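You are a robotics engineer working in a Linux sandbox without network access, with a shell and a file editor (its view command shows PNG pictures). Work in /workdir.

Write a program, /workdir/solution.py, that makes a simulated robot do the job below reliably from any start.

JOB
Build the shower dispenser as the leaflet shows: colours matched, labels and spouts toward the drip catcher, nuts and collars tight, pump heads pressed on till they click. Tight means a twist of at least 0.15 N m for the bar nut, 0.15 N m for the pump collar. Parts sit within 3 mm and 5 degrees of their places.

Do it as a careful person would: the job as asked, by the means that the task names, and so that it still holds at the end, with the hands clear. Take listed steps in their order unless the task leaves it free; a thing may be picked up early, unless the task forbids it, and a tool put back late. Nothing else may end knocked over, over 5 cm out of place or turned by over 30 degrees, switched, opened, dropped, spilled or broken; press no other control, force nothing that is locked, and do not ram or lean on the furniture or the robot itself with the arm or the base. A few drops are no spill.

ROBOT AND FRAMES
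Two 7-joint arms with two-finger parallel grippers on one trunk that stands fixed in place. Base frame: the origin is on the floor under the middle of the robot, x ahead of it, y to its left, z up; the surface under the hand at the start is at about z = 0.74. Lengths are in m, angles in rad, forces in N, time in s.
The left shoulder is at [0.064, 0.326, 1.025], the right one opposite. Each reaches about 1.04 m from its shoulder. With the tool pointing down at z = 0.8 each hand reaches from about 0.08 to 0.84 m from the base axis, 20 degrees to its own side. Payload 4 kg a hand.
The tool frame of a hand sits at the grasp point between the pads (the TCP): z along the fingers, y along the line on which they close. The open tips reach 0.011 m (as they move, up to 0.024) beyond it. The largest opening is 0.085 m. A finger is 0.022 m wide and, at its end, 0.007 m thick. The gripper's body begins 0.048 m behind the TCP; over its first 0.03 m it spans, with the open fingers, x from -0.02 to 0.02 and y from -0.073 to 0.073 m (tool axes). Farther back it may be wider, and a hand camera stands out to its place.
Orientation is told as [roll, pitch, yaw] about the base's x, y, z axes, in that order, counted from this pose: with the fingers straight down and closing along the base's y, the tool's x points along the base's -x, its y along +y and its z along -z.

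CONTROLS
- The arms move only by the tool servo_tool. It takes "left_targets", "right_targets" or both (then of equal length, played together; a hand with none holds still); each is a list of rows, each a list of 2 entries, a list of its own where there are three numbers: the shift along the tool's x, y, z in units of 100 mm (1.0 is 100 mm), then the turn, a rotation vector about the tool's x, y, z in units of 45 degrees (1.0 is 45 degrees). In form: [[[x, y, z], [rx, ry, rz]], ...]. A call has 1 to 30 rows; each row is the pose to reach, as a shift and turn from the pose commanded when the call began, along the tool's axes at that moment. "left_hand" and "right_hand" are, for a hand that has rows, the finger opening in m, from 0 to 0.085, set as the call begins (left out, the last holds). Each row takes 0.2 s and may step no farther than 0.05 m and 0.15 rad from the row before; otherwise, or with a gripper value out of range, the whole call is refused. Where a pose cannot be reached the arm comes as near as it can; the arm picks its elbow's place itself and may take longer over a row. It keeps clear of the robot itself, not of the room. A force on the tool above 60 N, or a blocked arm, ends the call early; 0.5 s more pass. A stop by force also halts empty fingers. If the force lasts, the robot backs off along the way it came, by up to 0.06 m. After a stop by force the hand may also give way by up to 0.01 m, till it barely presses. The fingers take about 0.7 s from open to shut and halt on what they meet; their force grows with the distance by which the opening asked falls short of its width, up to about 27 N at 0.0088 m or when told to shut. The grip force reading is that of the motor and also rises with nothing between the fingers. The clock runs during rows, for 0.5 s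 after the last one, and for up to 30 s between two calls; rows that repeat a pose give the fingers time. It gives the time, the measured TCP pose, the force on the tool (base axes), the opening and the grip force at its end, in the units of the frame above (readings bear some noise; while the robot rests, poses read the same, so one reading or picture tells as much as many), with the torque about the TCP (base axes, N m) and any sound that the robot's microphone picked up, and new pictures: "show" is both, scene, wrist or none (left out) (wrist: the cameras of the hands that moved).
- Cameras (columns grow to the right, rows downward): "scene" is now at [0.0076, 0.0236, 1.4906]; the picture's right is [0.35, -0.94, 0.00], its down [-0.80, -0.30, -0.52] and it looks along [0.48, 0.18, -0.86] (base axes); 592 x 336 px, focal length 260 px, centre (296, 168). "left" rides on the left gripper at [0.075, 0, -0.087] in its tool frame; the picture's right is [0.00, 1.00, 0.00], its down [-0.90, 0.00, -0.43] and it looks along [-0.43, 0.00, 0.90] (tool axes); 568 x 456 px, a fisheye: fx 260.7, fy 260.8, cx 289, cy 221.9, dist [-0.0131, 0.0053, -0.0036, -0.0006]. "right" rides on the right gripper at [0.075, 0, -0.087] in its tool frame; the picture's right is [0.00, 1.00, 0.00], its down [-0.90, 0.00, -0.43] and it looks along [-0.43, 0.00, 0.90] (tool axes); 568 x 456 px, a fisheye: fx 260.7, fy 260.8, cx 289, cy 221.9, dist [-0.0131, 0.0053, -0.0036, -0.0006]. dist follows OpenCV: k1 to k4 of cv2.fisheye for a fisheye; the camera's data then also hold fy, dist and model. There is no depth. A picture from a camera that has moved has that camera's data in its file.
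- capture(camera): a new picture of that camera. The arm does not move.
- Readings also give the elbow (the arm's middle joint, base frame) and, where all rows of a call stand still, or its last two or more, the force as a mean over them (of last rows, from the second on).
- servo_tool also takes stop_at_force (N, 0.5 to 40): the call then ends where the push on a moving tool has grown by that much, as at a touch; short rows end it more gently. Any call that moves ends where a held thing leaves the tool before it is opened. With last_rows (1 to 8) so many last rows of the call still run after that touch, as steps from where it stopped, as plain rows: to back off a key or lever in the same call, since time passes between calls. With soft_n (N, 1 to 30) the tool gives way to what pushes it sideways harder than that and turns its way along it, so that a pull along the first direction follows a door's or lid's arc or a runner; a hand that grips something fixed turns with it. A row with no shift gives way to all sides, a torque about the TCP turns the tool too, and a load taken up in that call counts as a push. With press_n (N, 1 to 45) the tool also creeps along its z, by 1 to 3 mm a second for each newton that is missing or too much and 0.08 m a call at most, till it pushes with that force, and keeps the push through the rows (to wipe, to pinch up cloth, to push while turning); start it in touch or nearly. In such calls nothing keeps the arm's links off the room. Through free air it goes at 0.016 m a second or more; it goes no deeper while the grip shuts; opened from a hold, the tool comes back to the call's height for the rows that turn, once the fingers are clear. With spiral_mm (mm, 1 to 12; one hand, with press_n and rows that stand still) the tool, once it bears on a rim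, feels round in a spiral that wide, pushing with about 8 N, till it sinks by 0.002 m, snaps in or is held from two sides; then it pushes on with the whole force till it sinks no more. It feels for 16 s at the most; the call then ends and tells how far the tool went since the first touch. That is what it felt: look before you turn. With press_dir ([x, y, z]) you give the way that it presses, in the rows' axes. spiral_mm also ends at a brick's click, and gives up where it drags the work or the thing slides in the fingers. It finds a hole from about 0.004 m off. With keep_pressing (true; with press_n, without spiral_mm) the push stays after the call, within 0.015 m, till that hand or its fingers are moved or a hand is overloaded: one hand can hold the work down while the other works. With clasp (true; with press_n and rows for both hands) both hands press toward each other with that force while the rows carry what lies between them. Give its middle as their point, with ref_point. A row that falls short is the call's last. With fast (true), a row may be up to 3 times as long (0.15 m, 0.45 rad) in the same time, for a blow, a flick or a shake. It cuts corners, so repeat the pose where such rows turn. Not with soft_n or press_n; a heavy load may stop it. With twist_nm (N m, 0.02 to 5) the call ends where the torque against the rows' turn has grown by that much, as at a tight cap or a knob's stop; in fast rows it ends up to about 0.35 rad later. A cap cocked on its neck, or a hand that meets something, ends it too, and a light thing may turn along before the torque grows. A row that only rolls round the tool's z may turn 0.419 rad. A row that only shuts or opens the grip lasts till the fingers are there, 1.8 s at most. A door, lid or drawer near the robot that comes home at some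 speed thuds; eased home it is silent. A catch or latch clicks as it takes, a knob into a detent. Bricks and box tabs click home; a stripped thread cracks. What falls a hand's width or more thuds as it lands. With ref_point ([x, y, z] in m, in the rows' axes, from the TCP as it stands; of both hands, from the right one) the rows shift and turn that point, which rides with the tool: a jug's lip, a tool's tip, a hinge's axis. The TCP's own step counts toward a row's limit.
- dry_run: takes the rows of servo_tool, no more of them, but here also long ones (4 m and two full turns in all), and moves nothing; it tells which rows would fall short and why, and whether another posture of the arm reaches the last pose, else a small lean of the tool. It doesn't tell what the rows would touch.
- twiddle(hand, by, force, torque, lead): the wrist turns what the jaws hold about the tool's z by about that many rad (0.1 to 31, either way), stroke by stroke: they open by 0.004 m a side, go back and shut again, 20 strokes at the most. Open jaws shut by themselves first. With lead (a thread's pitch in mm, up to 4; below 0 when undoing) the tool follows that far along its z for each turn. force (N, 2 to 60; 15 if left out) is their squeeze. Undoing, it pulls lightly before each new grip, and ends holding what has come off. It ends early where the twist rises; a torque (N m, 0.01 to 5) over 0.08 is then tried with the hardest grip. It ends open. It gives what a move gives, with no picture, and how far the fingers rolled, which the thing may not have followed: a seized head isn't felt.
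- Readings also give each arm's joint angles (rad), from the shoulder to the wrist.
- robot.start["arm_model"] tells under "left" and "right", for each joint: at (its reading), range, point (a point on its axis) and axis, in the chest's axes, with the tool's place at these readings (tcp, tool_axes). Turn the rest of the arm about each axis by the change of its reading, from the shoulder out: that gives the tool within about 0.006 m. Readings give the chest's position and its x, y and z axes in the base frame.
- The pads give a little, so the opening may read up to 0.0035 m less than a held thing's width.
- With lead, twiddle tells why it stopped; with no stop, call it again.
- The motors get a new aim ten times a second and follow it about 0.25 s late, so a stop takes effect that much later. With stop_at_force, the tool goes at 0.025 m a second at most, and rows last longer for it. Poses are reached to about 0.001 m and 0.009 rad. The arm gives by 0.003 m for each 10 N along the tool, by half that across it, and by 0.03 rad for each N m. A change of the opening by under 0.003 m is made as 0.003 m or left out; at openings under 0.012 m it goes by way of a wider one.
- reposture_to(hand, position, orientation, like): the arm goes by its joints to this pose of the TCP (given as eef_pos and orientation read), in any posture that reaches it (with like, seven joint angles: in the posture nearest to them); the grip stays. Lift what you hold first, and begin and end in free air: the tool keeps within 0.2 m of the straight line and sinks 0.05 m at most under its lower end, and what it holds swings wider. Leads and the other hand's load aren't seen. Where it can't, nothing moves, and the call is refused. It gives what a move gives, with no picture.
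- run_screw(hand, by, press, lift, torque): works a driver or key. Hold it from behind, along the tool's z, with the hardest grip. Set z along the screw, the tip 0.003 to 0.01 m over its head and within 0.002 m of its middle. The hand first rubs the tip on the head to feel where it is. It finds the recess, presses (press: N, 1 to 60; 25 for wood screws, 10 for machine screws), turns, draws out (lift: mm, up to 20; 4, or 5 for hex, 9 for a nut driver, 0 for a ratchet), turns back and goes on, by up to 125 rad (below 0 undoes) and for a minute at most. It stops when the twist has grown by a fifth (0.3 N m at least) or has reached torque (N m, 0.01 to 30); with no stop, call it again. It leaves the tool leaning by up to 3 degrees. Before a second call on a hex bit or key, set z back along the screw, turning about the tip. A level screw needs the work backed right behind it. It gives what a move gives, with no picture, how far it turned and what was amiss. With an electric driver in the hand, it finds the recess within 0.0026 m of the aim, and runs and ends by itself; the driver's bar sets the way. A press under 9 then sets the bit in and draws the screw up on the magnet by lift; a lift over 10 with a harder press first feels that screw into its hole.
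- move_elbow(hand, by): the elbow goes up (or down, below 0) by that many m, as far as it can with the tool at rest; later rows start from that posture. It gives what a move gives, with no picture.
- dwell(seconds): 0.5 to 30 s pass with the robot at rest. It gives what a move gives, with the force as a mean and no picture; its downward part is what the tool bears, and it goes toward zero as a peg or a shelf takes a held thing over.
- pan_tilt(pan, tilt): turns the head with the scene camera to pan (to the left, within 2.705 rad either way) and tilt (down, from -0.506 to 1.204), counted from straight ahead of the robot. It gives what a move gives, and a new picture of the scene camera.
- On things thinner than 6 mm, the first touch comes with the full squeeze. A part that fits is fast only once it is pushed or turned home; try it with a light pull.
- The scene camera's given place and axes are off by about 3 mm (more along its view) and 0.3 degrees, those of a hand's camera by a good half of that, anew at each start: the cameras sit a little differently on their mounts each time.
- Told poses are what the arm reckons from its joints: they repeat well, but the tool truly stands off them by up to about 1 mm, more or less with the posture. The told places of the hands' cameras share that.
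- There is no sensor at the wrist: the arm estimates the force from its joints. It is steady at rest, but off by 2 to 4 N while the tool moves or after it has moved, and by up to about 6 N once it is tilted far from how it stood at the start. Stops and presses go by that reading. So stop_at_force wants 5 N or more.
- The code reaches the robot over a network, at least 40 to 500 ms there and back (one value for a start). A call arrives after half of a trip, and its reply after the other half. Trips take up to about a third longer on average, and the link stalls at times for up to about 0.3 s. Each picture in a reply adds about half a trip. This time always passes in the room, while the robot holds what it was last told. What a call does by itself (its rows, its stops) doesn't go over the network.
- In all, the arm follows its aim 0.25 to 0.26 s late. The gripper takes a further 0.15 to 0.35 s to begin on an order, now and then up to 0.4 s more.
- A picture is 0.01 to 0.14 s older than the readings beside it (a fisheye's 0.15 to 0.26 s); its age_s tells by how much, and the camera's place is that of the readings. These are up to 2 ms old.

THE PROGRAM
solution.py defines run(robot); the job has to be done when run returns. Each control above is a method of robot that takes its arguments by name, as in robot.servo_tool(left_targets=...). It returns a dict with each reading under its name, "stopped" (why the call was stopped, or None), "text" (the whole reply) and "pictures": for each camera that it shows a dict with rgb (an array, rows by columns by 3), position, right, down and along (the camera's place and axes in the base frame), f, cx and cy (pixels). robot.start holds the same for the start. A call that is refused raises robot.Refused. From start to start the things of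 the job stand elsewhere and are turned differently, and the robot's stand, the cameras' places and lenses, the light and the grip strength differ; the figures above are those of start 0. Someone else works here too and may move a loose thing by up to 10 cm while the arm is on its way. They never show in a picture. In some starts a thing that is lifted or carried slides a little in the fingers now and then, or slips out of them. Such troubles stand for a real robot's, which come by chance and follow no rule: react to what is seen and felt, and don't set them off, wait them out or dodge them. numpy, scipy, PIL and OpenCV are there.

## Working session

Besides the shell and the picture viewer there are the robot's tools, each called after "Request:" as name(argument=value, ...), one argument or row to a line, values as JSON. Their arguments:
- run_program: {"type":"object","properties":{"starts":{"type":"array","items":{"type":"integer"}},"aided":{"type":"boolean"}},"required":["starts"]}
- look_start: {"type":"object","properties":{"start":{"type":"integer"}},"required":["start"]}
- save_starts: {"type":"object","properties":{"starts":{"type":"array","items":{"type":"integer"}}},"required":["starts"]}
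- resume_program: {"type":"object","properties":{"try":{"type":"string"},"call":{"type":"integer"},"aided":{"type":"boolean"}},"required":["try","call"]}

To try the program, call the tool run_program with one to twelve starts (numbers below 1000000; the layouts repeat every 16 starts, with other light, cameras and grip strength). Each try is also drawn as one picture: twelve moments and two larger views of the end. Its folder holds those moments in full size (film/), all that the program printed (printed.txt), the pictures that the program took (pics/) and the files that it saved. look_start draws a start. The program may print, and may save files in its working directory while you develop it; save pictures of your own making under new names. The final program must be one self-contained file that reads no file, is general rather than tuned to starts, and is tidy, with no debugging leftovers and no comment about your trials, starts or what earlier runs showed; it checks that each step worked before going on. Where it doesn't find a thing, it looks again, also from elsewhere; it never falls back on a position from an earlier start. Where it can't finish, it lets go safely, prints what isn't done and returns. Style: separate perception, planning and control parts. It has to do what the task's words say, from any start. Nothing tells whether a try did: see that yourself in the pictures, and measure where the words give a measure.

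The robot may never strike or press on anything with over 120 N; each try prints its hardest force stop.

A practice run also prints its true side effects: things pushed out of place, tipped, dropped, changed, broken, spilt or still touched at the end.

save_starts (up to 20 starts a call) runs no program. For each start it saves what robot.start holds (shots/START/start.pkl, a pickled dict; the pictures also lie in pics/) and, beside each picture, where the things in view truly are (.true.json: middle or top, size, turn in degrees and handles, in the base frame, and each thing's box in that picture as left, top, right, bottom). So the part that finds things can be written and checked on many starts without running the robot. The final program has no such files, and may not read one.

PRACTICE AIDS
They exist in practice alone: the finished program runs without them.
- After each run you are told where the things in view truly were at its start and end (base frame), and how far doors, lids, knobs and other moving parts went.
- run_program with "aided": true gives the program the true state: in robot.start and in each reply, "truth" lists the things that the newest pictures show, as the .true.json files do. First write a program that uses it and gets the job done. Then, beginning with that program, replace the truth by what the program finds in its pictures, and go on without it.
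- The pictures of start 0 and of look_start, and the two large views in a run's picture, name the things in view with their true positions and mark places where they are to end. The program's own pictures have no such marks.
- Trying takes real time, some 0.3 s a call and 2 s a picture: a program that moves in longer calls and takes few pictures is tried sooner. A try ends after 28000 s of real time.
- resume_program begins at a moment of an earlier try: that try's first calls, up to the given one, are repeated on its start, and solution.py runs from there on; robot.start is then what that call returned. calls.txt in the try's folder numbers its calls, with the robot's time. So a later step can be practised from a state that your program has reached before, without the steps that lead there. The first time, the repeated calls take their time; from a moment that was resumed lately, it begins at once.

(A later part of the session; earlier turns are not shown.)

View /tmp/a.png

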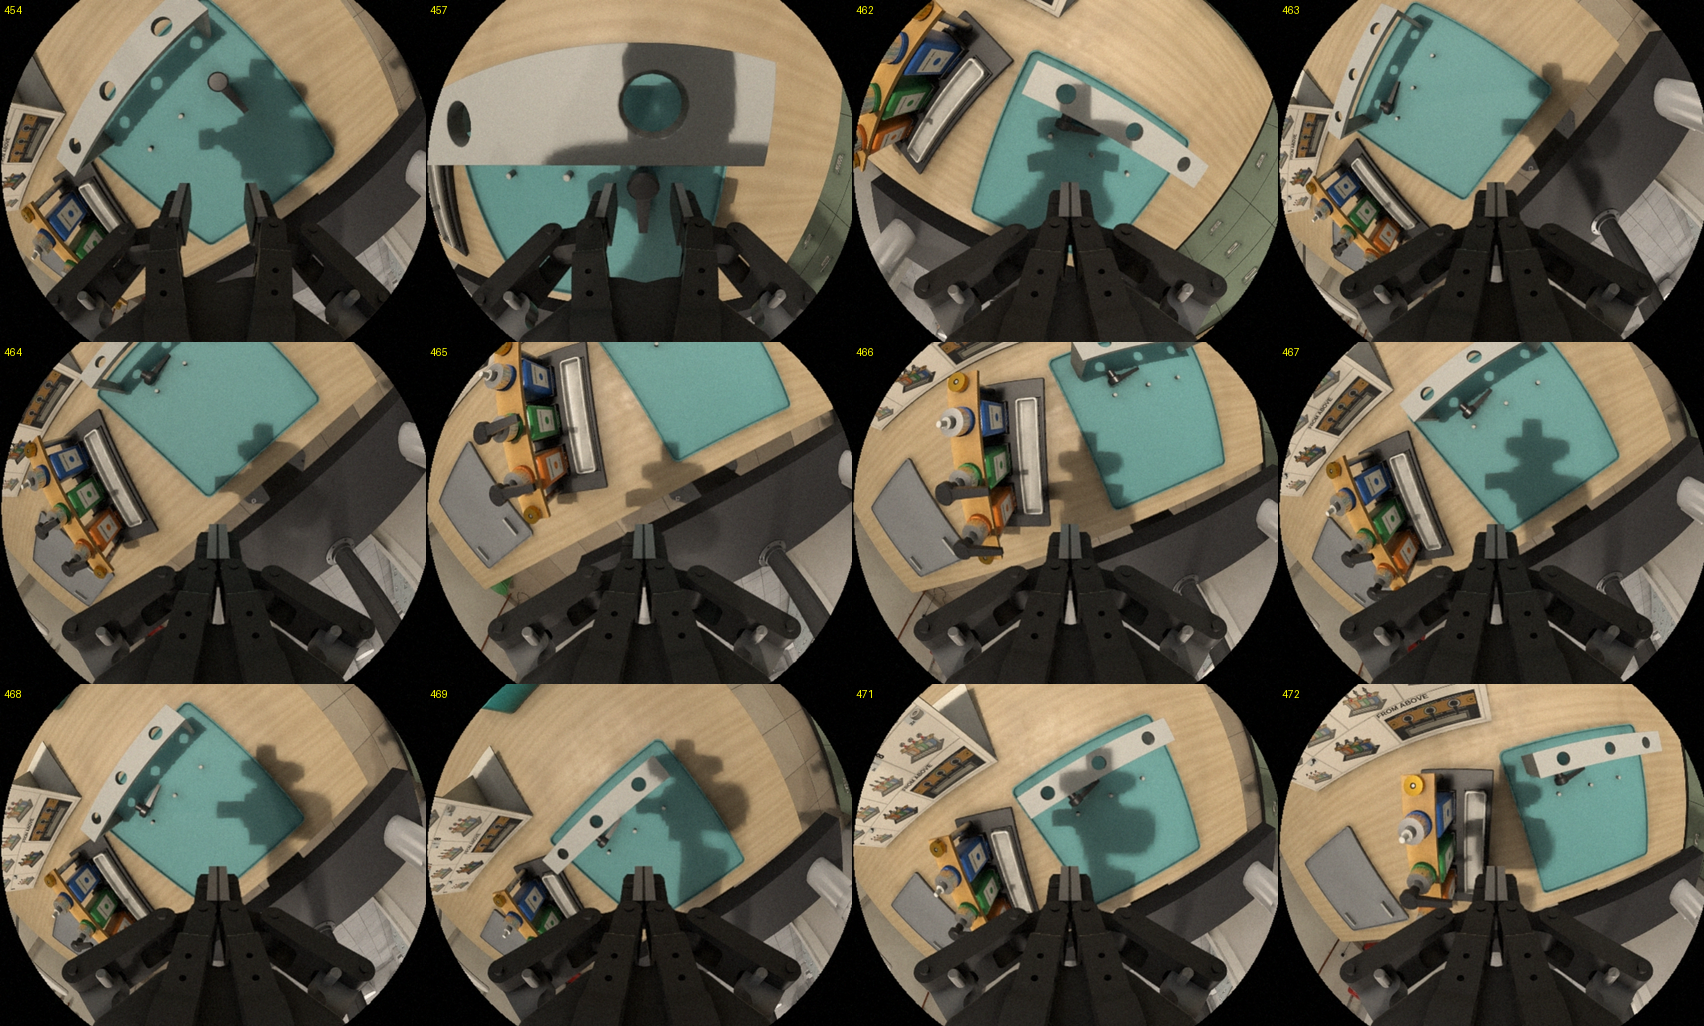

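```bash
cd /workdir; cat src/c_perception.py
```

```text
# =============================================================================
# Perception: shapes are found by matching their edges in hand camera pictures
# =============================================================================

SEEN, FOUND = 0.45, 0.55    # least scores: where a thing is expected, and elsewhere


def edge_field(image, valid, faint=1.0):
    """Per pixel: the edge's doubled direction as a vector that is about 1 long
    on the ridge of any edge that is more than faint, and the edge's plain strength."""
    smooth = cv2.GaussianBlur(image, (0, 0), 0.7)
    gx, gy = cv2.Sobel(smooth, -1, 1, 0) / 8, cv2.Sobel(smooth, -1, 0, 1) / 8
    xx, yy, xy = (gx * gx).sum(2), (gy * gy).sum(2), (gx * gy).sum(2)
    grain = np.percentile((xx + yy)[valid], 30) if valid.any() else 1.0
    scale = valid / (cv2.dilate(xx + yy, np.ones((3, 3))) + 5 * grain + faint ** 2)
    return np.dstack([(xx - yy) * scale, 2 * xy * scale, np.sqrt(xx + yy)]).astype(np.float32)


def lookup(image, pixels, interpolation=cv2.INTER_LINEAR):
    pixels = np.atleast_3d(pixels).astype(np.float32)
    return cv2.remap(image, pixels[..., 0], pixels[..., 1], interpolation)


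class View:
    """One fisheye picture, with the hand and what it holds masked out."""

    def __init__(self, picture, mount, hand_pose, opening, held=None):
        self.picture, self.hand_pose, self.relief = picture, hand_pose, None
        self.rgb = picture["rgb"].astype(np.float32)
        self.remount(mount)
        rows, columns = np.indices(self.rgb.shape[:2])
        lens = np.hypot(columns - picture["cx"], rows - picture["cy"]) < 1.03 * picture["f"]
        lens[:3], lens[-3:], lens[:, :3], lens[:, -3:] = False, False, False, False
        gripper = [b for b in hand_blocks(opening) if b.x == 0 and b.top > -0.09]
        self.beside_hand = self.without(lens, gripper, hand_pose)
        self.beside_load = (self.without(self.beside_hand, held[0].blocks, held[1])
                            if held else self.beside_hand)
        self.edges = edge_field(self.rgb, lens)

    def remount(self, mount):
        """Corrects the told camera pose by a shift and a turn in its own frame."""
        told = np.column_stack([self.picture[key] for key in ("right", "down", "along")])
        self.eye = self.picture["position"] + told @ mount[:3]
        self.axes = told @ turned(mount[3:])

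    def project(self, points):
        picture = self.picture
        x, y, z = np.moveaxis((points - self.eye) @ self.axes, -1, 0)
        radius = np.hypot(x, y) + 1e-12
        angle = np.arctan2(radius, z)
        gain = angle * np.polyval([*picture["dist"][::-1], 1], angle ** 2) / radius
        return np.stack([picture["cx"] + picture["f"] * gain * x,
                         picture["cy"] + picture["fy"] * gain * y], -1)

    def without(self, mask, blocks, pose):
        hidden = np.zeros(mask.shape, np.uint8)
        for block in blocks:
            outline = cv2.convexHull(self.project(carry(pose, block.corners())).astype(np.int32))
            cv2.fillConvexPoly(hidden, outline, 1)
        return mask & (cv2.dilate(hidden, np.ones((5, 5))) == 0)

    def ignore(self, things, relief):
        """Masks out the edges of known things, so that they aren't taken for another's,
        and what lies hidden behind them."""
        lines, self.relief = np.zeros(self.beside_load.shape, np.uint8), relief
        for thing in things:
            for shape in [thing.shape.outlined] + ([thing.kind.rescue.solid] if thing.kind.rescue else []):
                edges = shape.look(carry(inverse(thing.pose), self.eye), True)[0]
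                half = edges[:, ALONG] * edges[:, SHARE, None] / 2
                ends = carry(thing.pose, np.stack([edges[:, POINT] - half, edges[:, POINT] + half], 1))
                cv2.polylines(lines, np.rint(self.project(ends)).astype(np.int32), False, 1, 2)
        self.beside_load = self.beside_load & (lines == 0)

    def sees(self, points, in_hand=False):
        mask = self.beside_hand if in_hand else self.beside_load
        pixels = self.project(points).reshape(-1, points.shape[-2], 2)
        shown = lookup(mask.view(np.uint8), pixels, cv2.INTER_NEAREST).reshape(points.shape[:-1]) > 0
        return shown if in_hand or not self.relief else shown & self.relief.shows(points, self.eye)

    def colours(self, points):
        """The colours of those of the points that are in sight."""
        return lookup(self.rgb, self.project(points)[None])[0][self.sees(points)]


class Fit(NamedTuple):
    pose: np.ndarray
    score: float    # about 1 where all edges in sight match, about 0 by chance
    seen: float     # the length of edge in sight, as a share of all in one view


class Trace:
    """The edges of a posed shape that one view should show, and how they move
    in the picture, across themselves, when the shape is nudged."""

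    def __init__(self, view, shape, pose, in_hand=False):
        self.view = view
        edges, weights = shape.look(carry(inverse(pose), view.eye), in_hand)
        shown = view.sees(carry(pose, edges[:, POINT]), in_hand) if len(edges) else []
        self.edges, self.weights = edges[shown], (weights * edges[:, SHARE] / 0.002)[shown]
        self.seen = self.weights.sum() * 0.002 / shape.edge_length
        self.locate(self.edges, pose)

    def locate(self, edges, pose):
        self.points = carry(pose, edges[:, POINT])
        self.pixels = self.view.project(self.points)
        along = self.view.project(self.points + 1e-4 * edges[:, ALONG] @ pose[:3, :3].T) - self.pixels
        self.across = along[:, ::-1] * (1, -1) / np.linalg.norm(along, axis=1, keepdims=True)
        self.lever = self.points - pose[:3, 3]

    def rates(self):
        """Pixels across each edge per unit of twist."""
        moved = self.view.project(self.points + 1e-4 * np.eye(3)[:, None]) - self.pixels
        shift = np.sum(moved * self.across, axis=2).T / 1e-4
        return np.hstack([shift, np.cross(self.lever, shift)])

    def profiles(self, offsets):
        """The evidence of a parallel edge, and its strength, at offsets across."""
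        pixels = self.pixels[:, None] + offsets[:, None] * self.across[:, None]
        found = lookup(self.view.edges, pixels, cv2.INTER_CUBIC)
        x, y = self.across[:, :1], self.across[:, 1:]
        return found[..., 0] * (x * x - y * y) + found[..., 1] * 2 * x * y, found[..., 2]

    def nearest_edges(self, span):
        """The offset of the picture's edge from each sample, and the trust in it."""
        offsets = np.arange(-span - 1, span + 1.01, 0.5)
        evidence, strength = self.profiles(offsets)
        left, middle, right = strength[:, :-2], strength[:, 1:-1], strength[:, 2:]
        merit = (middle >= left) * (middle > right) * np.maximum(evidence[:, 1:-1], 0)
        best = np.argmax(merit * np.sqrt(np.abs(middle)) * np.exp(-(offsets[1:-1] / span) ** 2), axis=1)
        left, middle, right, merit = (a[np.arange(len(best)), best] for a in (left, middle, right, merit))
        between = np.clip((left - right) / (2 * (left - 2 * middle + right) - 1e-6), -1, 1)
        return offsets[1:-1][best] + 0.5 * between, merit


def traces_of(views, shape, pose, in_hand=False):
    traces = [Trace(view, shape, pose, in_hand) for view in views]
    return [trace for trace in traces if len(trace.edges) >= 6]


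def fit(views, shape, pose, leeway, in_hand=False):
    """Refines a pose. The rows of leeway are the twists by which it may be off."""
    leeway, amounts = np.asarray(leeway), np.zeros(len(leeway))
    for stage, span in enumerate((None, 2.0, 1.5, 1.5)):
        now = nudged(pose, amounts @ leeway)
        if stage < 2:
            traces = traces_of(views, shape, now, in_hand)
        if not traces:
            return Fit(pose, 0.0, 0.0)
        for trace in traces:
            trace.locate(trace.edges, now)
        rates = np.vstack([trace.rates() for trace in traces]) @ leeway.T
        weights = np.concatenate([trace.weights for trace in traces])
        if span is None:
            amounts = best_guess(traces, rates, weights)
            continue
        offsets, trust = np.hstack([trace.nearest_edges(span) for trace in traces])
        change = np.zeros_like(amounts)
        for scale in (1.0, 0.6, 0.4, 0.3, 0.3):
            pull = weights * trust / (1 + ((offsets - rates @ change) / scale) ** 2) / 0.5 ** 2
            change = np.linalg.solve(rates.T * pull @ rates + np.eye(len(change)),
                                     rates.T * pull @ offsets - amounts)
        amounts = amounts + change
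    evidence = np.concatenate([trace.profiles(np.array([-0.5, 0, 0.5]))[0].max(axis=1)
                               for trace in traces])
    return Fit(nudged(pose, amounts @ leeway), np.average(evidence, weights=weights),
               max(trace.seen for trace in traces))


def best_guess(traces, rates, weights):
    """Tries poses all over the leeway and returns the one with most evidence."""
    span = int(min(np.abs(rates).sum(axis=1).max() + 1, 24))
    evidence = np.vstack([trace.profiles(np.arange(-span, span + 0.1, 0.5))[0] for trace in traces])
    evidence = cv2.GaussianBlur(evidence, (7, 1), 1.2)
    some = slice(None, None, 1 + len(weights) // 400)
    rates, weights, evidence = rates[some], weights[some], evidence[some]
    best, random = np.zeros(rates.shape[1]), np.random.default_rng(0)
    for spread in (1.0, 0.3, 0.1):
        guesses = best + spread * random.uniform(-1, 1, (1000, len(best)))
        guesses[0] = best
        index = np.clip(np.rint(2 * (guesses @ rates.T + span)), 0, 4 * span).astype(int)
        support = evidence[np.arange(len(weights)), index] @ weights / weights.sum()
        best = guesses[np.argmax(support - 0.01 * (guesses ** 2).sum(axis=1))]
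    return best


def sliding(shape, reach, turn=None):
    """The leeway of a thing that lies on a level surface."""
    leeway = np.diag([reach, reach, 0, 0, 0, reach / shape.radius if turn is None else turn])
    return leeway[[0, 1, 5] if shape.period else [0, 1]]


def lying(thing, pose, reach, rise=0.003):
    """The leeway of a thing whose height is in doubt too; a head may also rock."""
    rocking = [np.r_[0, 0, 0, 0.08 * pose[:3, 0]]] if thing.kind is HEADS else []
    return np.vstack([sliding(thing.shape, reach), [0, 0, rise, 0, 0, 0], *rocking])


def gripped(pose, hand_pose, slide, tilt, play):
    """The leeway of a part between the pads: it may slide and turn on them."""
    x, y, z = hand_pose[:3, :3].T
    pads = carry(hand_pose, (0, 0, 0.015))
    shifts = [np.r_[shift, 0, 0, 0] for shift in (slide * x, 0.0005 * y, slide * z)]
    turns = [np.r_[np.cross(turn, pose[:3, 3] - pads), turn] for turn in (tilt * y, play * x, play * z)]
    return np.array(shifts + turns)


def grip_seen(view, kind, pose):
    """The pose of a held part that was at this pose unless it has slid."""
    shape, hand = kind.held or kind.shape, view.hand_pose
    toward = bearing(carry(inverse(pose), view.eye))
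    facing = upright((0, 0, 0), toward - wrap(toward, shape.period) if shape.period else toward)
    rolled = [pose @ facing @ upright((0, 0, 0), spin) for spin in kind.spins]
    fits = [fit([view], shape, pose, gripped(pose, hand, 0.0005, kind.play, kind.play), in_hand=True)
            for pose in rolled]
    pose, firm = max(zip(rolled, fits), key=lambda option: option[1].score)
    steps = gripped(pose, hand, 0.006, 0.09, 0)[[0, 2, 3]]
    slid, ends = [], np.array([(0, 0, 0), (0, 0, shape.top)])
    downward = (-1, 0, 1) if firm.score > 0.6 else range(-1, 5)
    for counts in product((-1, 0, 1), downward, (-1, 0, 1)):
        start = nudged(pose, counts @ steps)
        found = fit([view], shape, start, gripped(start, hand, 0.0035, 0.05, kind.play), in_hand=True)
        moved = np.abs(carry(inverse(pose) @ found.pose, ends) - ends).max()
        slid.append((found.score * min(found.seen / max(firm.seen, 0.01) + 0.2, 1) - 5 * moved, found))
    merit, found = max(slid, key=lambda option: option[0])
    best = found if merit > firm.score + 0.06 else firm
    return best._replace(pose=best.pose @ inverse(facing))


def calibrate(views, pose):
    """The camera's true mount and the stand's pose, from views all round its dots."""
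    marks = []
    for view in views:
        own = fit([view], DOTS, pose, np.diag([0.008, 0.008, 0.007, 0, 0, 0.03])[[0, 1, 2, 5]])
        if own.score < 0.6:
            return None
        trace = Trace(view, DOTS, own.pose)
        offsets, trust = trace.nearest_edges(2.0)
        marks.append((trace, trace.pixels + offsets[:, None] * trace.across,
                      np.sqrt(trace.weights * trust)))

    def stand_pose(x):
        return nudged(pose, np.array([x[6], x[7], 0, 0, 0, x[8]]))

    def misfit(x):
        errors = [x[:6] / 0.003]
        for trace, pixels, trust in marks:
            trace.view.remount(x[:6])
            rims = trace.edges[:, POINT] + x[9] * trace.edges[:, OUTWARD]
            model = trace.view.project(carry(stand_pose(x), rims))
            errors.append(trust * np.sum((model - pixels) * trace.across, axis=1) / 0.3)
        return np.concatenate(errors)

    found = least_squares(misfit, np.zeros(10), loss="soft_l1", x_scale=0.001)
    return (found.x[:6], stand_pose(found.x)) if np.median(np.abs(found.fun)) < 1.0 else None


class Plan:
    """Views laid onto level planes over a stretch of the table, for wide searches."""

    def __init__(self, views, low, high, cell=0.0015, steep=4, faint=1.0):
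        self.views, self.low = views, np.array(low[:2])
        self.cell, self.steep, self.faint = cell, steep, faint
        self.fields, self.searches = {}, {}
        self.xs, self.ys = (np.arange(low[k], high[k], cell) for k in (0, 1))
        self.size = cv2.getOptimalDFTSize(len(self.ys)), cv2.getOptimalDFTSize(len(self.xs))

    def field(self, z):
        """The spectrum of the mean edge field at a height; steep views count most."""
        key = round(z / 0.002)
        if key not in self.fields:
            total = np.zeros((len(self.ys), len(self.xs), 3), np.float32)
            for view in self.views:
                height = view.eye[2] - z
                near = [np.flatnonzero(np.abs(axis - view.eye[k]) < height)
                        for k, axis in enumerate((self.xs, self.ys))]
                if min(map(len, near)) < 8:
                    continue
                x, y = np.meshgrid(self.xs[near[0]], self.ys[near[1]])
                points = np.dstack([x, y, np.full_like(x, z)])
                slant = np.hypot(x - view.eye[0], y - view.eye[1]) / height
                valid = view.sees(points) & (slant < 1)
                weight = valid * np.exp(-self.steep * slant ** 2)
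                found = edge_field(lookup(view.rgb, view.project(points), cv2.INTER_CUBIC), valid, self.faint)
                found[..., 2] = 1
                total[np.ix_(near[1], near[0])] += found * weight[..., None]
            mean = cv2.GaussianBlur(total[..., :2] / (total[..., 2:] + 0.01), (0, 0), 0.7)
            self.fields[key] = fft2(mean[..., 0] + 1j * mean[..., 1], self.size)
        return self.fields[key]

    def guesses(self, shape, rest):
        key = shape, rest.tobytes()
        if key not in self.searches:
            self.searches[key] = [pose for _, pose in self.search(shape, rest, shape.period, 8)]
        return self.searches[key]

    def search(self, shape, rest, sweep, count):
        """The likeliest poses of a shape that rests as in the pose rest, slid anywhere
        on the plan and turned by up to sweep, with their scores."""
        edges = shape.look(carry(inverse(rest), UP * 10))[0]
        yaws = np.arange(0, sweep or 1e-9, 3 * self.cell / shape.radius)
        heights = carry(rest, edges[:, POINT])[:, 2]
        tiers = np.round(heights / 0.008)
        layers = [(tiers == tier, self.field(heights[tiers == tier].mean())) for tier in np.unique(tiers)]
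        size = self.size
        best, best_yaw = np.full(size, -1.0), np.zeros(size)
        for yaw in yaws:
            pose = upright((0, 0, 0), yaw) @ rest
            cells = np.rint(carry(pose, edges[:, POINT]) / self.cell).astype(int)
            along = edges[:, ALONG] @ pose[:3, :3].T
            votes = -np.exp(2j * np.arctan2(along[:, 1], along[:, 0])) * edges[:, SHARE]
            spectrum = 0
            for chosen, transform in layers:
                stamp = np.zeros(size, np.complex64)
                np.add.at(stamp, (cells[chosen, 1] % size[0], cells[chosen, 0] % size[1]), votes[chosen])
                spectrum = spectrum + transform * np.conj(fft2(stamp))
            score = ifft2(spectrum).real / edges[:, SHARE].sum()
            best_yaw[score > best] = yaw
            best = np.maximum(best, score)
        return [(best[cell], upright(place, best_yaw[cell]) @ rest)
                for cell, place in self.peaks(best, count, 0.01)]

    def knots(self, z, count):
        """The places where edges of all directions crowd together."""
        field = ifft2(self.field(z))
        total, real, imaginary = (cv2.GaussianBlur(part.astype(np.float32), (0, 0), 0.01 / self.cell)
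                                  for part in (np.abs(field), field.real, field.imag))
        return [place for _, place in self.peaks(total - np.hypot(real, imaginary), count, 0.025)]

    def peaks(self, scores, count, apart):
        """The cells and places of the highest scores that lie some way apart."""
        scores = scores.copy()
        for _ in range(count):
            row, column = np.unravel_index(np.argmax(scores), self.size)
            yield (row, column), np.r_[self.low + self.cell * np.array([column, row]), 0]
            cv2.circle(scores, (int(column), int(row)), int(apart / self.cell), -1.0, -1)


def closest_views(views, shape, pose, count=2):
    top = carry(pose, [(0, 0, shape.top)])
    return sorted((view for view in views if view.sees(top)[0]),
                  key=lambda view: spacing(view.eye, top[0]))[:count]


def colour_at(views, pose, radius, height):
    """The name of the colour on a level circle, or None if it is grey."""
    circle = carry(pose, arc([0, 0, height], radius, 0)[:, POINT])
    colours = np.vstack([view.colours(circle) for view in views] + [np.zeros((1, 3))])
    chroma = (colours - colours.min(axis=1, keepdims=True)) / (colours.max(axis=1, keepdims=True) + 20)
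    vivid = np.median(chroma[chroma.max(axis=1) >= np.median(chroma.max(axis=1))], axis=0)
    return COLOURS[np.argmax(vivid)] if vivid.max() > 0.15 else None


def has_label(view, pose):
    """Whether the front of the flask is paler than its shoulder, as the label is."""
    def saturation(points):
        colours = view.colours(carry(pose, points))
        return np.median(np.ptp(colours, axis=1) / (colours.max(axis=1) + 5)) if len(colours) else np.nan

    patch = [(x, -0.025, z) for x in np.linspace(-0.014, 0.014, 8) for z in np.linspace(0.03, 0.06, 8)]
    above_patch = [(x, -0.025, 0.082) for x in np.linspace(-0.014, 0.014, 8)]
    return saturation(patch) < 0.6 * saturation(above_patch)


def sighted(views, thing, pose, reach):
    """The thing's fit near a pose, if it is there and of the right colour."""
    views = closest_views(views, thing.shape, pose)
    found = fit(views, thing.shape, pose, lying(thing, pose, reach))
    if found.score < SEEN or found.seen < 0.2:
        return None
    if thing.colour and colour_at(views, found.pose, *thing.kind.paint) != thing.colour:
        return None
    return found


def levels(kind):
    """A kind's rests, and the same on the bare table."""
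    return [*kind.rests, *(frame(UP * (TABLE - TRAY)) @ rest for rest in kind.rests
                           if TABLE < rest[2, 3] < TRAY + 0.003)]


def resting_as(level, pose):
    return upright(at_height(pose[:3, 3], 0), yaw_of(pose)) @ level


def settled(views, thing, pose):
    """The fit of the thing at rest on its tray or else on the table, if the pose is
    about that high."""
    if not thing.kind.rescue:
        return resting_as(thing.kind.rests[0], pose)
    views, rests = closest_views(views, thing.shape, pose), levels(thing.kind)
    for group in (rests[:len(thing.kind.rests)], rests[len(thing.kind.rests):]):
        if any(-0.0028 < pose[2, 3] - rest[2, 3] < 0.004 for rest in group):
            fits = [fit(views, thing.shape, resting_as(rest, pose), sliding(thing.shape, 0.002))
                    for rest in group if abs(pose[2, 3] - rest[2, 3]) < 0.0065]
            best = max(fits, key=lambda found: found.score)
            return best.pose if best.score > 0.3 else pose
    return pose


def seated(views, kind, pose):
    """The fit of a part that was set down at this pose and may have been held up."""
    tilts = [np.r_[0, 0, 0, 0.1 * pose[:3, 0]], np.r_[0, 0, 0, 0.02 * pose[:3, 1]]] if kind.long else []
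    fits = [fit(views, kind.shape, nudged(pose, np.r_[UP * rise, 0, 0, 0]),
                np.vstack([sliding(kind.shape, 0.003), [0, 0, 0.004, 0, 0, 0], *tilts]))
            for rise in (0.0, 0.006, 0.012)]
    best = max(fits, key=lambda found: found.score - 5 * abs(found.pose[2, 3] - pose[2, 3]))
    return best if best.score > SEEN and best.seen > 0.15 else None


def overlap(shape, pose, other):
    """Whether the middle of a posed shape falls on another thing."""
    middle = carry(inverse(other.pose) @ pose, (0, 0, shape.top / 2))
    return any(block.margin(middle) < 0.008 or block._replace(holes=()).margin(middle) < 0
               for block in other.shape.blocks)


def discover(plan, thing, others):
    """The best fit of a thing anywhere on the plan where no other thing is."""
    guesses = [pose for rest in thing.kind.rests for pose in plan.guesses(thing.shape, rest)
               if not any(overlap(thing.shape, pose, other) for other in others)]
    fits = [sighted(plan.views, thing, pose, 0.003) for pose in guesses]
    return max((found for found in fits if found and found.score > FOUND), default=None,
               key=lambda found: found.score - 8 * min(abs(found.pose[2, 3] - level[2, 3])
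                                                       for level in levels(thing.kind)))


def postures(rescue, floor):
    """Poses of a part that lies any way up on a floor, but for their yaw."""
    solid = rescue.solid
    for tilt, spin in rescue.lies:
        axes = turned([tilt, 0, 0]) @ turned(UP * spin)
        height = -((solid.hull - solid.middle) @ axes[2]).min()
        if height < 0.07:
            yield frame(UP * (floor + height) - axes @ solid.middle, axes)


def sweep_of(solid, pose):
    """The turn about the vertical after which a posed solid looks the same."""
    return solid.period if abs(pose[2, 2]) > 0.999 else TURN


def tumbling(solid, pose, reach):
    """The leeway of a thing of which nothing is sure."""
    lever = pose[:3, 3] - carry(pose, solid.middle)
    arms = [np.linalg.norm(np.cross(solid.hull - solid.middle, axis), axis=1).max() for axis in np.eye(3)]
    turns = [axis * min(2.5 * reach / arm, 50 * reach) for axis, arm in zip(pose[:3, :3].T, arms)]
    return np.vstack([np.diag([reach, reach, 2.5 * reach, 0, 0, 0])[:3],
                      *(np.r_[np.cross(turn, lever), turn] for turn in turns[:3 if solid.period else 2])])


def merit_of(found):
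    """How much speaks for a fit: a good match counts more where more of it is seen."""
    return (found.score - 0.3) * min(found.seen, 2.0)


def fallen_fit(views, thing, pose):
    """The fit of a fallen thing near a pose, and its merit; no merit if the colour is wrong."""
    solid = thing.kind.rescue.solid
    middle = carry(pose, [solid.middle])
    views = sorted((view for view in views if view.sees(middle, in_hand=True)[0]),
                   key=lambda view: spacing(view.eye, middle[0]))[:4]
    rough = fit(views, solid, pose, tumbling(solid, pose, 0.004)).pose
    found = fit(views, solid, rough, tumbling(solid, rough, 0.002))
    right = not thing.colour or colour_at(views, found.pose, *thing.kind.paint) == thing.colour
    sunk = max(TABLE - 0.002 - carry(found.pose, solid.hull)[:, 2].min(), 0)
    return right * merit_of(found._replace(score=found.score - 20 * sunk)), found


def matched_guesses(plan, rescue, floors):
    """Poses in which a fallen part's outline matches the plan, the likeliest first."""
    guesses = [guess for floor in floors for rest in postures(rescue, floor)
               for guess in plan.search(rescue.solid, rest, sweep_of(rescue.solid, rest), 8)]
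    return [pose for _, pose in sorted(guesses, key=lambda guess: -guess[0])]


def spun_guesses(views, rescue, place):
    """The likeliest of all the poses in which a small part may lie at a place."""
    views, fits = sorted(views, key=lambda view: spacing(view.eye, place))[:2], []
    for rest in postures(rescue, place[2]):
        centred = frame(-at_height(carry(rest, rescue.waists[0]), 0)) @ rest
        for yaw in np.arange(0, sweep_of(rescue.solid, rest) or 0.1, TURN / 12):
            fits.append(fit(views, rescue.solid, upright(at_height(place, 0), yaw) @ centred,
                            np.diag([0.014, 0.014, 0, 0, 0, 0.27])[[0, 1, 5]]))
    return [found.pose for found in sorted(fits, key=lambda found: -merit_of(found))[:4]]


def fallen_guesses(views, rescue, area, floors, relief, knots):
    """Poses in which a fallen part may lie in an area. A small part is also tried
    every way round at so many knots of unknown edges."""
    plan, poses = Plan(views, *area, cell=0.002, steep=5, faint=10), []
    for place in plan.knots(floors[0] + 0.006, knots) if rescue.small else ():
        poses += spun_guesses(views, rescue, place - UP * relief.over(place[None]))
    return poses + matched_guesses(plan, rescue, floors)


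def discover_fallen(views, thing, guesses, possible):
    """The good fits of a fallen thing near the guessed poses, as far as they are
    possible: one for each place, the best first."""
    solid = thing.kind.rescue.solid

    def crowd(pose, poses, within):
        return sum(spacing(carry(pose, solid.middle), carry(other, solid.middle)) < within
                   for other in poses)

    poses, best = [], []
    for pose in guesses:
        if len(poses) < 56 and crowd(pose, poses, 0.015) < 24 and possible(pose):
            poses.append(pose)
    for merit, found in sorted((fallen_fit(views, thing, pose) for pose in poses),
                               key=lambda option: -option[0]):
        if merit > 0.1 and possible(found.pose) and not crowd(found.pose, [b.pose for b in best], 0.03):
            best.append(found)
    return best


def rests_near(kind, pose, relief):
    """The poses near this one in which a part would rest on the floor, each with
    whether it would count as fallen."""
    solid, up = kind.rescue.solid, pose[2, :3]
    rests = [(resting_as(level, pose), False) for level in levels(kind)]
    landing = max(kind.rescue.landings, key=lambda landing: landing @ up)
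    if landing[2] < 0.5:
        laid = pose @ frame(solid.middle, turned(np.cross(landing, up))) @ frame(-solid.middle)
        foot = carry(laid, solid.hull)[:, 2].min()
        rests += [(frame(UP * (floor - foot)) @ laid, True) for floor in (TRAY, TABLE)]
    for rest, fallen in rests:
        hull = carry(rest, solid.hull)
        gap = relief.over(at_height(carry(rest, solid.middle), hull[:, 2].min())[None])[0]
        shift = np.abs(hull - carry(pose, solid.hull)).max()
        if gap > -0.002 and (shift < 0.015 and gap < 0.002 if fallen else shift < 0.009):
            yield rest, fallen


def true_lie(views, thing, found, relief):
    """The pose of a thing that was found as fallen, and whether it is fallen indeed. It may be
    the other way up, which shows best where it stands, though the plainer top matches more
    readily. In doubt, it rests on the floor and lies as it was set down."""
    def merit(option):
        up = option[0].pose[:3, 2]
        as_set_down = 0 if thing.strayed else up @ thing.pose[:3, 2] * (0.15 - 0.1 * abs(up[2]))
        return (option[0].score - 0.4) * option[0].seen + as_set_down - 0.03 * up[2]

    rescue, solid = thing.kind.rescue, thing.kind.rescue.solid
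    flipped = fallen_fit(views, thing, found.pose @ frame(2 * solid.middle, turned([np.pi, 0, 0])))[1]
    ways, options = sorted((found, flipped), key=lambda way: -way.pose[2, 2]), []
    for way in ways[:1] if rescue.two_faced else ways:
        options.append((way._replace(score=way.score - 0.06), True))
        options += [(fit(views, solid, pose, sliding(solid, 0.003)), fallen)
                    for pose, fallen in rests_near(thing.kind, way.pose, relief)]
    best, fallen = max(options, key=merit)
    return best.pose, fallen
```

```bash
cd /workdir; dev/build; cat src/d_planning.py
```

```text
# =============================================================================
# Planning: where the hand can be, and how to hold a part for its seat
# =============================================================================

TABLE_AREA = np.array([(0.15, -0.45), (0.85, 0.90)])
OVER_LOOSE_THINGS = TABLE + 0.150       # nothing that may have been moved stands as high
ROOMY, TAKING, LEAVING, SNUG = 0.020, 0.012, 0.008, 0.006   # by how much the fingers open round a part
WIDEST = 0.085
SIGHT_LINE = np.linspace(CAMERA, (0, 0, 0.025), 60)


class Load(NamedTuple):
    """A thing in the hand."""
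    thing: Thing
    in_tool: np.ndarray
    span: float
    makeshift: bool = False     # whether the grip will only do for setting it aside
    home: np.ndarray = None     # the pose at which it may be put back


class Grasp(NamedTuple):
    cost: float
    load: Load = None           # the thing as it will lie in the hand
    opening: float = None
    blind: bool = False         # whether something hides the thing from the camera

    @property
    def pose(self):
        return self.load.thing.pose @ inverse(self.load.in_tool)


class Reach:
    """The poses that the arm takes easily, with its elbow up."""

    UPPER_ARM, FOREARM, WRIST = 0.421, 0.314, 0.310

    def __init__(self, shoulder):
        self.shoulder = shoulder
        self.back = np.inf      # the x from which the leaflet's board slopes up

    def middle_yaw(self, position):
        return bearing(position - self.shoulder) + np.pi

    def hand(self, pose):
        return hand_of(pose, self.middle_yaw(pose[:3, 3]))

    def allows(self, hand):
        fingers = hand.pose[:3, 2]
        wrist = hand.position - self.WRIST * fingers
        arm = wrist - self.shoulder
        length, out = np.linalg.norm(arm), np.hypot(*arm[:2])
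        if not 0.27 < length < 0.712 or out < 0.12 or fingers[2] > -0.5 or hand.position[0] < 0.16:
            return False
        if (wrist[0] + 0.06 > self.back + 0.55 * (wrist[2] - TABLE)
                or np.linalg.norm(wrist - self.shoulder * (1, -1, 1)) < 0.17):     # the other shoulder
            return False
        rise, gap = np.arctan2(arm[2], out), (self.UPPER_ARM ** 2 - self.FOREARM ** 2) / length
        upper_slope = rise + np.arccos((length + gap) / (2 * self.UPPER_ARM))
        fore_slope = rise - np.arccos((length - gap) / (2 * self.FOREARM))
        forearm = np.cos(fore_slope) * heading(bearing(arm)) + np.sin(fore_slope) * UP
        return upper_slope < 1.62 and forearm @ fingers > np.cos(1.95)

    def strain(self, hand):
        """Small for an upright hand with the wrist joint in the middle of its range."""
        return (abs(hand.yaw - self.middle_yaw(hand.position)) / np.pi) ** 4 + np.hypot(hand.pitch, hand.roll)


@lru_cache(maxsize=None)
def hand_skin(opening):
    points = np.vstack([block.skin() for block in hand_blocks(opening)])
    return points[points[:, 2] > -0.175]


def bulk(opening, load=None):
    """Points over the hand and its load, in the tool frame."""
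    points = hand_skin(round(opening, 3))
    return np.vstack([points, carry(load.in_tool, load.thing.shape.skin)]) if load else points


class Relief:
    """A height map of the known things, grown sideways by several margins."""

    CELL, MARGINS = 0.001, (0.002, 0.005, 0.009, 0.016)

    def __init__(self, things):
        self.low, high = TABLE_AREA
        heights = np.full(np.rint((high - self.low) / self.CELL).astype(int)[::-1], TABLE, np.float32)
        outlines = [carry(thing.pose, block.corners()) for thing in things for block in thing.shape.blocks]
        for corners in sorted(outlines, key=lambda corners: corners[:, 2].max()):
            cv2.fillConvexPoly(heights, cv2.convexHull(self.cells(corners)), corners[:, 2].max())
        self.heights = heights
        sizes = [1 + 2 * round(margin / self.CELL) for margin in self.MARGINS]
        self.maps = np.dstack([cv2.dilate(heights, cv2.getStructuringElement(cv2.MORPH_ELLIPSE, (n, n)))
                               for n in sizes])

    def cells(self, points):
        return np.rint((points[:, :2] - self.low) / self.CELL).astype(np.int32)

    def over(self, points):
        """How high the points are over what is below them."""
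        cells = (points[..., :2] - self.low).reshape(-1, points.shape[-2], 2) / self.CELL
        return points[..., 2] - lookup(self.heights, cells, cv2.INTER_NEAREST).reshape(points.shape[:-1])

    def shows(self, points, eye):
        """Which of the points an eye above can see past the known things."""
        rays = (eye - points) / np.maximum(eye[2] - points[..., 2:], 0.001)
        return np.all([self.over(points + rise * rays) > 0
                       for rise in (0.005, 0.012, 0.025, 0.045, 0.07, 0.095, 0.12)], axis=0)

    def could_bear(self, shape, pose):
        """Whether a shape so posed would neither float nor be sunk in a known thing."""
        heights = self.over(carry(pose, shape.skin))
        return heights.min() < 0.015 and np.mean(heights < -0.005) < 0.2

    def headroom(self, points, hand):
        """Per point of the tool frame and per margin, the height over what is below."""
        points = carry(hand.pose, points)
        x, y = np.clip(self.cells(points), 0, np.array(self.maps.shape[1::-1]) - 1).T
        return points[:, 2:] - self.maps[y, x]

    def crowding(self, points, hand):
        """0 in the open, more near things, infinite where the hand would touch."""
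        inside = (self.headroom(points, hand) < 0).sum(axis=0)
        return np.inf if inside[0] else np.sqrt(inside[1:]) @ (0.15, 0.05, 0.02)

    def clear_height(self, points, hand):
        """The lowest height of the TCP at which the hand is well clear here."""
        return hand.position[2] - self.headroom(points, hand)[:, -1].min() + 0.012

    def cruise_height(self, points, start, goal):
        """The lowest height of the TCP for a safe straight move between two places."""
        ends = np.array([np.r_[hand.position[:2], 0, hand[1:]] for hand in (start, goal)])
        count = 2 + int(np.abs(ends[1] - ends[0]) @ (100, 100, 0, 12, 12, 12))
        hands = [Hand(row[:3], *row[3:]) for row in np.linspace(*ends, count)]
        return max(max(self.clear_height(points, hand),
                       OVER_LOOSE_THINGS - carry(hand.pose, points)[:, 2].min()) for hand in hands)


def askew(kind, yaw):
    return kind is HEADS and abs(np.cos(yaw)) > 0.1


def grip(kind, yaw, pitch):
    """The tool's pose in a part's frame. A leaning finger is set with its low
    corner near the part's axis, so that the pads cover as much as they can; on a
    head that is taken askew, the fingers keep off the spout."""
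    axes = Hand(np.zeros(3), yaw, pitch).pose[:3, :3]
    off_middle = -0.006 * np.clip(pitch / 0.3, -1, 1)
    if askew(kind, yaw):
        off_middle = 0.0065 * np.sign(np.sin(yaw))
    low_corner = 0.011 * abs(np.sin(pitch)) + off_middle * np.sin(pitch)
    height = kind.tips + max(low_corner - kind.dip, 0)
    return frame(UP * height - axes @ (off_middle, 0, tip_reach(kind.span)), axes)


def peek(hand, thing):
    """The hand raised from a grasp till the fingertips are just over the thing."""
    top = carry(thing.pose, thing.shape.hull)[:, 2].max()
    return hand.raised(top + 0.012 - carry(hand.pose, (0, 0, tip_reach(thing.kind.span)))[2])


def between_pads(planned, reached):
    """A part's pose in the tool frame once the pads have centred and squared it."""
    off = reached @ inverse(planned)
    return frame(off[:3, 3] * (1, 0, 1), turned(turn_of(off[:3, :3]) * (0, 1, 0))) @ planned


def pinch(thing, waist, closing, lean):
    """The tool's pose, leaning about the line on which it closes, with the pads over a
    point of a thing; the thing's width there; and how far the tips reach past the point."""
    extent = np.vstack([block.corners() for block in thing.shape.blocks
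                        if block.bottom - 0.011 < waist[2] < block.top + 0.011
                        and block._replace(holes=()).margin(waist) < 0.02]) @ closing
    middle = waist + closing * ((extent.min() + extent.max()) / 2 - waist @ closing)
    across, span = thing.pose[:3, :3] @ closing, np.ptp(extent)
    level = Hand(np.zeros(3), bearing(across) - TURN / 4, 0, np.arcsin(np.clip(across[2], -1, 1)))
    axes = level.pose[:3, :3] @ turned([0, lean, 0])
    skin = (thing.shape.skin - middle) @ thing.pose[:3, :3].T @ axes
    depth = min(0.011, skin[np.abs(skin[:, 0]) < 0.011, 2].max() - 0.0007)
    return frame(carry(thing.pose, middle) - axes[:, 2] * (tip_reach(span) - depth), axes), span, depth


class Planner:
    """Chooses hand poses that are in reach and clear of the known things."""

    LEANS = (0.0, 0.15, 0.3, 0.45, 0.6, 0.75, -0.15, -0.3, -0.45, -0.6, -0.75)
    STEEP_LEANS = (0.0, 0.3, 0.6, 0.87, 1.0, -0.3, -0.58, -0.7)

    def __init__(self, reach, things):
        self.reach, self.things, self.relief = reach, things, Relief(things)
        self.landings = {}

    def cost(self, hand, load, slack):
        """Of coming down to this pose for a part, or going up from it."""
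        lowest = carry(hand.pose @ load.in_tool, load.thing.shape.hull)[:, 2].min()
        lifted = hand.raised(max(OVER_LOOSE_THINGS - lowest, load.thing.kind.entry + 0.03))
        if not (self.reach.allows(hand) and self.reach.allows(lifted)):
            return np.inf
        return self.reach.strain(hand) + self.relief.crowding(bulk(min(load.span + slack, WIDEST)), hand)

    def seating(self, load, seat):
        """The cheapest way round to set a load on its seat: (cost, its pose there)."""
        kind = load.thing.kind
        if load.makeshift:
            return np.inf, None
        poses = [seat @ upright((0, 0, 0), k * TURN / kind.seatings) for k in range(kind.seatings)]
        costs = [self.cost(self.reach.hand(pose @ inverse(load.in_tool)), load, LEAVING) for pose in poses]
        return min(costs), poses[np.argmin(costs)]

    def landing(self, load, places):
        """The cheapest way to set a load aside, as near upright as the grip allows:
        (cost, its pose there)."""
        shape = load.thing.shape
        key = np.rint(carry(load.in_tool, [shape.middle, shape.middle + 0.03 * UP]) / 0.003).tobytes()
        if key not in self.landings:
            self.landings[key] = min(self.set_downs(load, places), key=lambda way: way[0],
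                                     default=(np.inf, None))
        return self.landings[key]

    def set_downs(self, load, places):
        """The ways to set a load down. On its side, it has to lie so that it can be stood up."""
        shape = load.thing.shape
        for up in load.thing.kind.rescue.landings:
            x, y, z = load.in_tool[:3, :3] @ up
            pitch = np.arctan2(x, -z)
            if abs(y) > 0.2 or not -0.73 < pitch < 1.02:
                continue
            for place, yaw in product(places, ANY_YAW[::2]):
                tool = Hand(np.zeros(3), yaw, pitch).pose
                foot = carry(tool @ load.in_tool, shape.hull)[:, 2].min()
                fall = max(foot - carry(tool, bulk(load.span))[:, 2].min(), 0)
                tool[:3, 3] = place - at_height(carry(tool @ load.in_tool, shape.middle), foot - fall)
                hand, pose = self.reach.hand(tool), tool @ load.in_tool
                if fall > 0.007 or self.relief.headroom(carry(load.in_tool, shape.skin),
                                                        hand)[:, 2].min() < 0:
                    continue
                cost = self.cost(hand, load, LEAVING) + 300 * fall + 10 * (1 - up[2])
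                if abs(up[2]) < 0.5:
                    righting = Hand(hand.position + 0.01 * UP, bearing(pose[:3, 2]), 1.0)
                    cost += self.cost(self.reach.hand(righting.pose), load, ROOMY)
                yield cost, pose

    def takings(self, thing):
        """The ways to take a thing that stands as it should."""
        kind = thing.kind
        for yaw, lean, station in product(kind.grips, self.LEANS, kind.stations):
            tool = frame((station, 0, 0)) @ grip(kind, yaw, lean)
            hand, load = self.reach.hand(thing.pose @ tool), Load(thing, inverse(tool), kind.span)
            for slack, price in ((TAKING, 0.0), (SNUG, 1.0)):
                cost = self.cost(hand, load, slack) + price
                if np.isfinite(cost):
                    blind = self.relief.headroom(SIGHT_LINE, peek(hand, thing))[:, 1].min() < 0
                    cost += 2 * abs(lean) + 10 * abs(station) + 1.5 * blind + askew(kind, yaw)
                    yield Grasp(cost, load, kind.span + slack, blind)

    def pinchings(self, thing):
        """The ways to take a thing that lies any way up. The hand is raised off what is
        under it, as long as the pads still cover the thing. Such a grip will do for
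        the seat only on a long part that lies level, and on the stem of a core."""
        rescue, with_thing, up = thing.kind.rescue, Relief([*self.things, thing]), thing.pose[2, :3]
        for (rank, waist), closing in product(enumerate(rescue.waists), rescue.closings):
            sound = rank == 0 if thing.kind is CORES else thing.kind.long and tilt_of(thing.pose) < 0.3
            slope = abs(up @ closing)
            if thing.kind is HEADS and slope < 0.25:    # level pads get farthest past its round back
                closing, slope = (closing - up * (up @ closing)) / np.sqrt(1 - slope ** 2), 0
            for lean, slack in product(self.STEEP_LEANS if slope < 0.55 else (), (ROOMY, TAKING, SNUG)):
                tool, span, depth = pinch(thing, np.array(waist), closing, lean)
                hand, opening = self.reach.hand(tool), min(span + slack, WIDEST)
                rise = max(0.0015 - min(with_thing.headroom(bulk(opening), hand)[:, 0].min(),
                                        self.relief.headroom(bulk(span), hand)[:, 0].min()), 0)
                cover = depth * np.cos(lean) + 0.011 * abs(np.sin(lean)) - rise
                if cover > 0.0015:
                    hand = hand.raised(rise)
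                    load = Load(thing, inverse(hand.pose) @ thing.pose, span, not sound)
                    cost = (self.cost(hand, load, slack) + 4 * slope + 0.002 / cover + 0.2 * rank
                            + 100 * (ROOMY - slack) + 40 * max(span - thing.kind.span, 0) + 0.5 * (lean < 0))
                    yield Grasp(cost, load, opening)

    def grasp(self, thing, seat, places, shunned=()):
        """The cheapest way to take a thing to its seat or, failing that, to one of the
        places. Hands like the shunned ones have failed before."""
        def price(option):
            _, closing, fingers = option.pose[:3, :3].T
            failures = sum((closing @ other[:3, 1]) ** 2 * (fingers @ other[:3, 2]) for other in shunned)
            return option.cost + failures * max(failures / 2, 1)

        best = Grasp(np.inf)
        for ways in (self.pinchings,) if thing.fallen else (self.takings, self.pinchings):
            for option in [] if best.load else sorted(ways(thing), key=price):
                if price(option) >= best.cost - 0.1:
                    break
                onward = np.inf if seat is None else self.seating(option.load, seat)[0]
                if np.isinf(onward) and price(option) + 10 < best.cost:
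                    onward = 10 + self.landing(option.load, places)[0]
                if price(option) + onward < best.cost:
                    best = option._replace(cost=price(option) + onward)
        return best

    def vantage(self, hand, point, points, floor=None):
        """A pose, turned like the hand, with the camera over a point or as nearly as
        the arm allows, and as low as is safe; None if there is none."""
        over = at_height(point, 0) - at_height(carry(hand.pose, CAMERA), 0)
        for share in (1.0, 0.6, 0.3, 0.0):
            there = hand.at(hand.position + share * over)
            lowest = (self.relief.cruise_height(points, there, there) if floor is None
                      else max(self.relief.clear_height(points, there), floor))
            for rise in (0.0, 0.03, 0.06):
                if self.reach.allows(there.at_height(lowest + rise)):
                    return there.at_height(lowest + rise)
        return None

    def overlook(self, point, points, floor=None, yaw=None):
        """A vantage over a point, leaning if the point is too far for an upright hand."""
        middle = self.reach.middle_yaw(point)
        yaw = middle if yaw is None else middle + wrap(yaw - middle)
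        hands = [self.vantage(Hand(point, yaw, lean), point, points, floor) for lean in self.LEANS]
        return min((hand for hand in hands if hand), default=None,
                   key=lambda hand: abs(hand.pitch) + 10 * spacing(carry(hand.pose, CAMERA), point))


def survey_hands(shift):
    """Poses from which the camera sees the whole table, in a loop."""
    places = [(0.36, 0.72), (0.37, 0.50), (0.39, 0.28), (0.36, 0.06), (0.36, -0.16)]
    places += [(0.52, y) for y in (-0.08, 0.12, 0.32, 0.52, 0.72)]
    return [Hand(np.array([x + shift[0], y + shift[1], 1.02]), TURN / 4) for x, y in places]


def places_over(low, high):
    """Places all over an area, in rows there and back."""
    xs, ys = (np.linspace(low[k] + 0.07, high[k] - 0.07, int(0.5 + (high[k] - low[k]) / 0.125) or 1)
              for k in (0, 1))
    return [np.array([x, y, TABLE]) for k, x in enumerate(xs) for y in ys[::(-1) ** k]]


def places_round(reach, centre, radius):
    """Places on those sides of a point from which the camera can look back at it."""
    return [centre + radius * heading(reach.middle_yaw(centre) + k * TURN / 4) for k in (1, 2, 3)]


def calibration_hands(reach, stand):
    """High and low poses for the open hand, with the camera all round the stand."""
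    centre, along = stand[:3, 3], stand[:3, 0]
    middle = reach.middle_yaw(centre)
    across = middle + wrap(yaw_of(stand) + TURN / 4 - middle, np.pi)
    diagonals = middle + wrap(yaw_of(stand) - middle, TURN / 4) + (np.arange(4) - 1.5) * TURN / 4
    high = [Hand(centre + side * 0.08 * along + 0.06 * heading(across) + 0.17 * UP, across)
            for side in (-1, 1)]
    high += [Hand(centre + 0.21 * UP, yaw) for yaw in diagonals]
    return ([hand for hand in high if reach.allows(hand)],
            [Hand(centre + 0.07 * UP, yaw) for yaw in diagonals[::-1]])


class Scene:
    """What is known of the things on the table. A thing that is in the hand, or
    hasn't been found, has no pose."""

    def __init__(self, reach):
        self.reach = reach
        self.stand, self.rack, self.pegs = Thing(STANDS), Thing(RACKS), Thing(PEGS)
        self.loose = [Thing(BARS), Thing(CATCHERS),     # those that are easiest to tell come first
                      *(Thing(kind, colour) for kind in (FLASKS, RINGS) for colour in COLOURS),
                      *(Thing(kind) for kind in [COLLARS] * 3 + [NUTS] * 2 + [HEADS] * 3)]
        self.trays = Thing(SQUARE_TRAYS), Thing(WIDE_TRAYS)

    def unpack_rack(self):
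        """Tells the cores from their rack. The pegs stand beside it, where the heads are."""
        heads = np.mean([thing.position for thing in self.loose if thing.kind is HEADS], axis=0)
        behind = carry(inverse(self.rack.pose), heads)[1] < 0
        self.pegs.pose = self.rack.pose @ upright((0, 0, 0), np.pi * behind)
        self.rack.shape = RACK
        self.loose += [Thing(CORES, pose=self.rack.pose @ frame(hole)) for hole in RACK_HOLES]

    def fitted(self, part, step):
        self.loose.remove(part)
        self.stand.shape = self.stand.shape.with_parts([(part.shape, step.seat)])

    def known(self, but=None):
        return [thing for thing in (self.stand, self.rack, *self.loose)
                if thing.pose is not None and thing is not but]

    def planner(self, but=None):
        fixtures = [thing for thing in (*self.trays, self.pegs) if thing.pose is not None]
        return Planner(self.reach, self.known(but) + fixtures)

    def bounds(self):
        """The stretch of the table on which a fallen part may come to lie."""
        corners = np.vstack([carry(thing.pose, thing.shape.hull) for thing in self.planner().things
                             if not thing.kind.rescue])
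        low, high = corners[:, :2].min(axis=0), corners[:, :2].max(axis=0)
        return np.clip([low - (0.09, 0.15), high + (0.03, 0.15)], *TABLE_AREA)

    def gap(self, point, thing):
        """How far a point is from a thing, seen from above."""
        return np.hypot(*(carry(thing.pose, thing.shape.skin) - point)[:, :2].T).min()

    def places(self, but=None):
        """The roomiest places for setting a thing aside: on the square tray, away from
        the bar's supports, and on the table beside it, away from the stand."""
        tray = self.trays[0]
        if tray.pose is None:
            return []
        pose = upright(tray.position + 0.001 * UP, wrap(yaw_of(tray.pose), TURN / 4))
        away = np.sign(tray.position[1] - self.stand.position[1])
        grid = product((-0.015, 0.03, 0.075), np.linspace(-0.085, 0.085, 5), [TRAY - TABLE])
        on_tray = carry(pose, list(grid))
        room = [min(self.gap(place, thing) for thing in self.known(but)) for place in on_tray]
        roomy = [on_tray[k] for k in np.argsort(room)[-5:] if room[k] > 0.055]
        return [*roomy, *carry(pose, [(x, 0.21 * away, 0) for x in (-0.04, 0.03)])]

    def seat(self, step):
        return self.stand.pose @ frame(step.seat)

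    def start(self, step):
        """The pose from which the step's part is screwed or pressed on, or its seat."""
        return self.seat(step) @ frame(UP * step.kind.drive)

    def sits(self, part, step, raised=0.0):
        """Whether a part is on its seat, or above it by no more than it may be raised."""
        off = inverse(self.seat(step)) @ part.pose
        period, hull = part.shape.period, part.shape.hull
        rise = (carry(off, hull) - hull)[:, 2].max()
        return (np.hypot(*off[:2, 3]) < 0.0035 and rise < raised + 0.0033
                and (not period or abs(wrap(yaw_of(off), period)) < 0.07))
```

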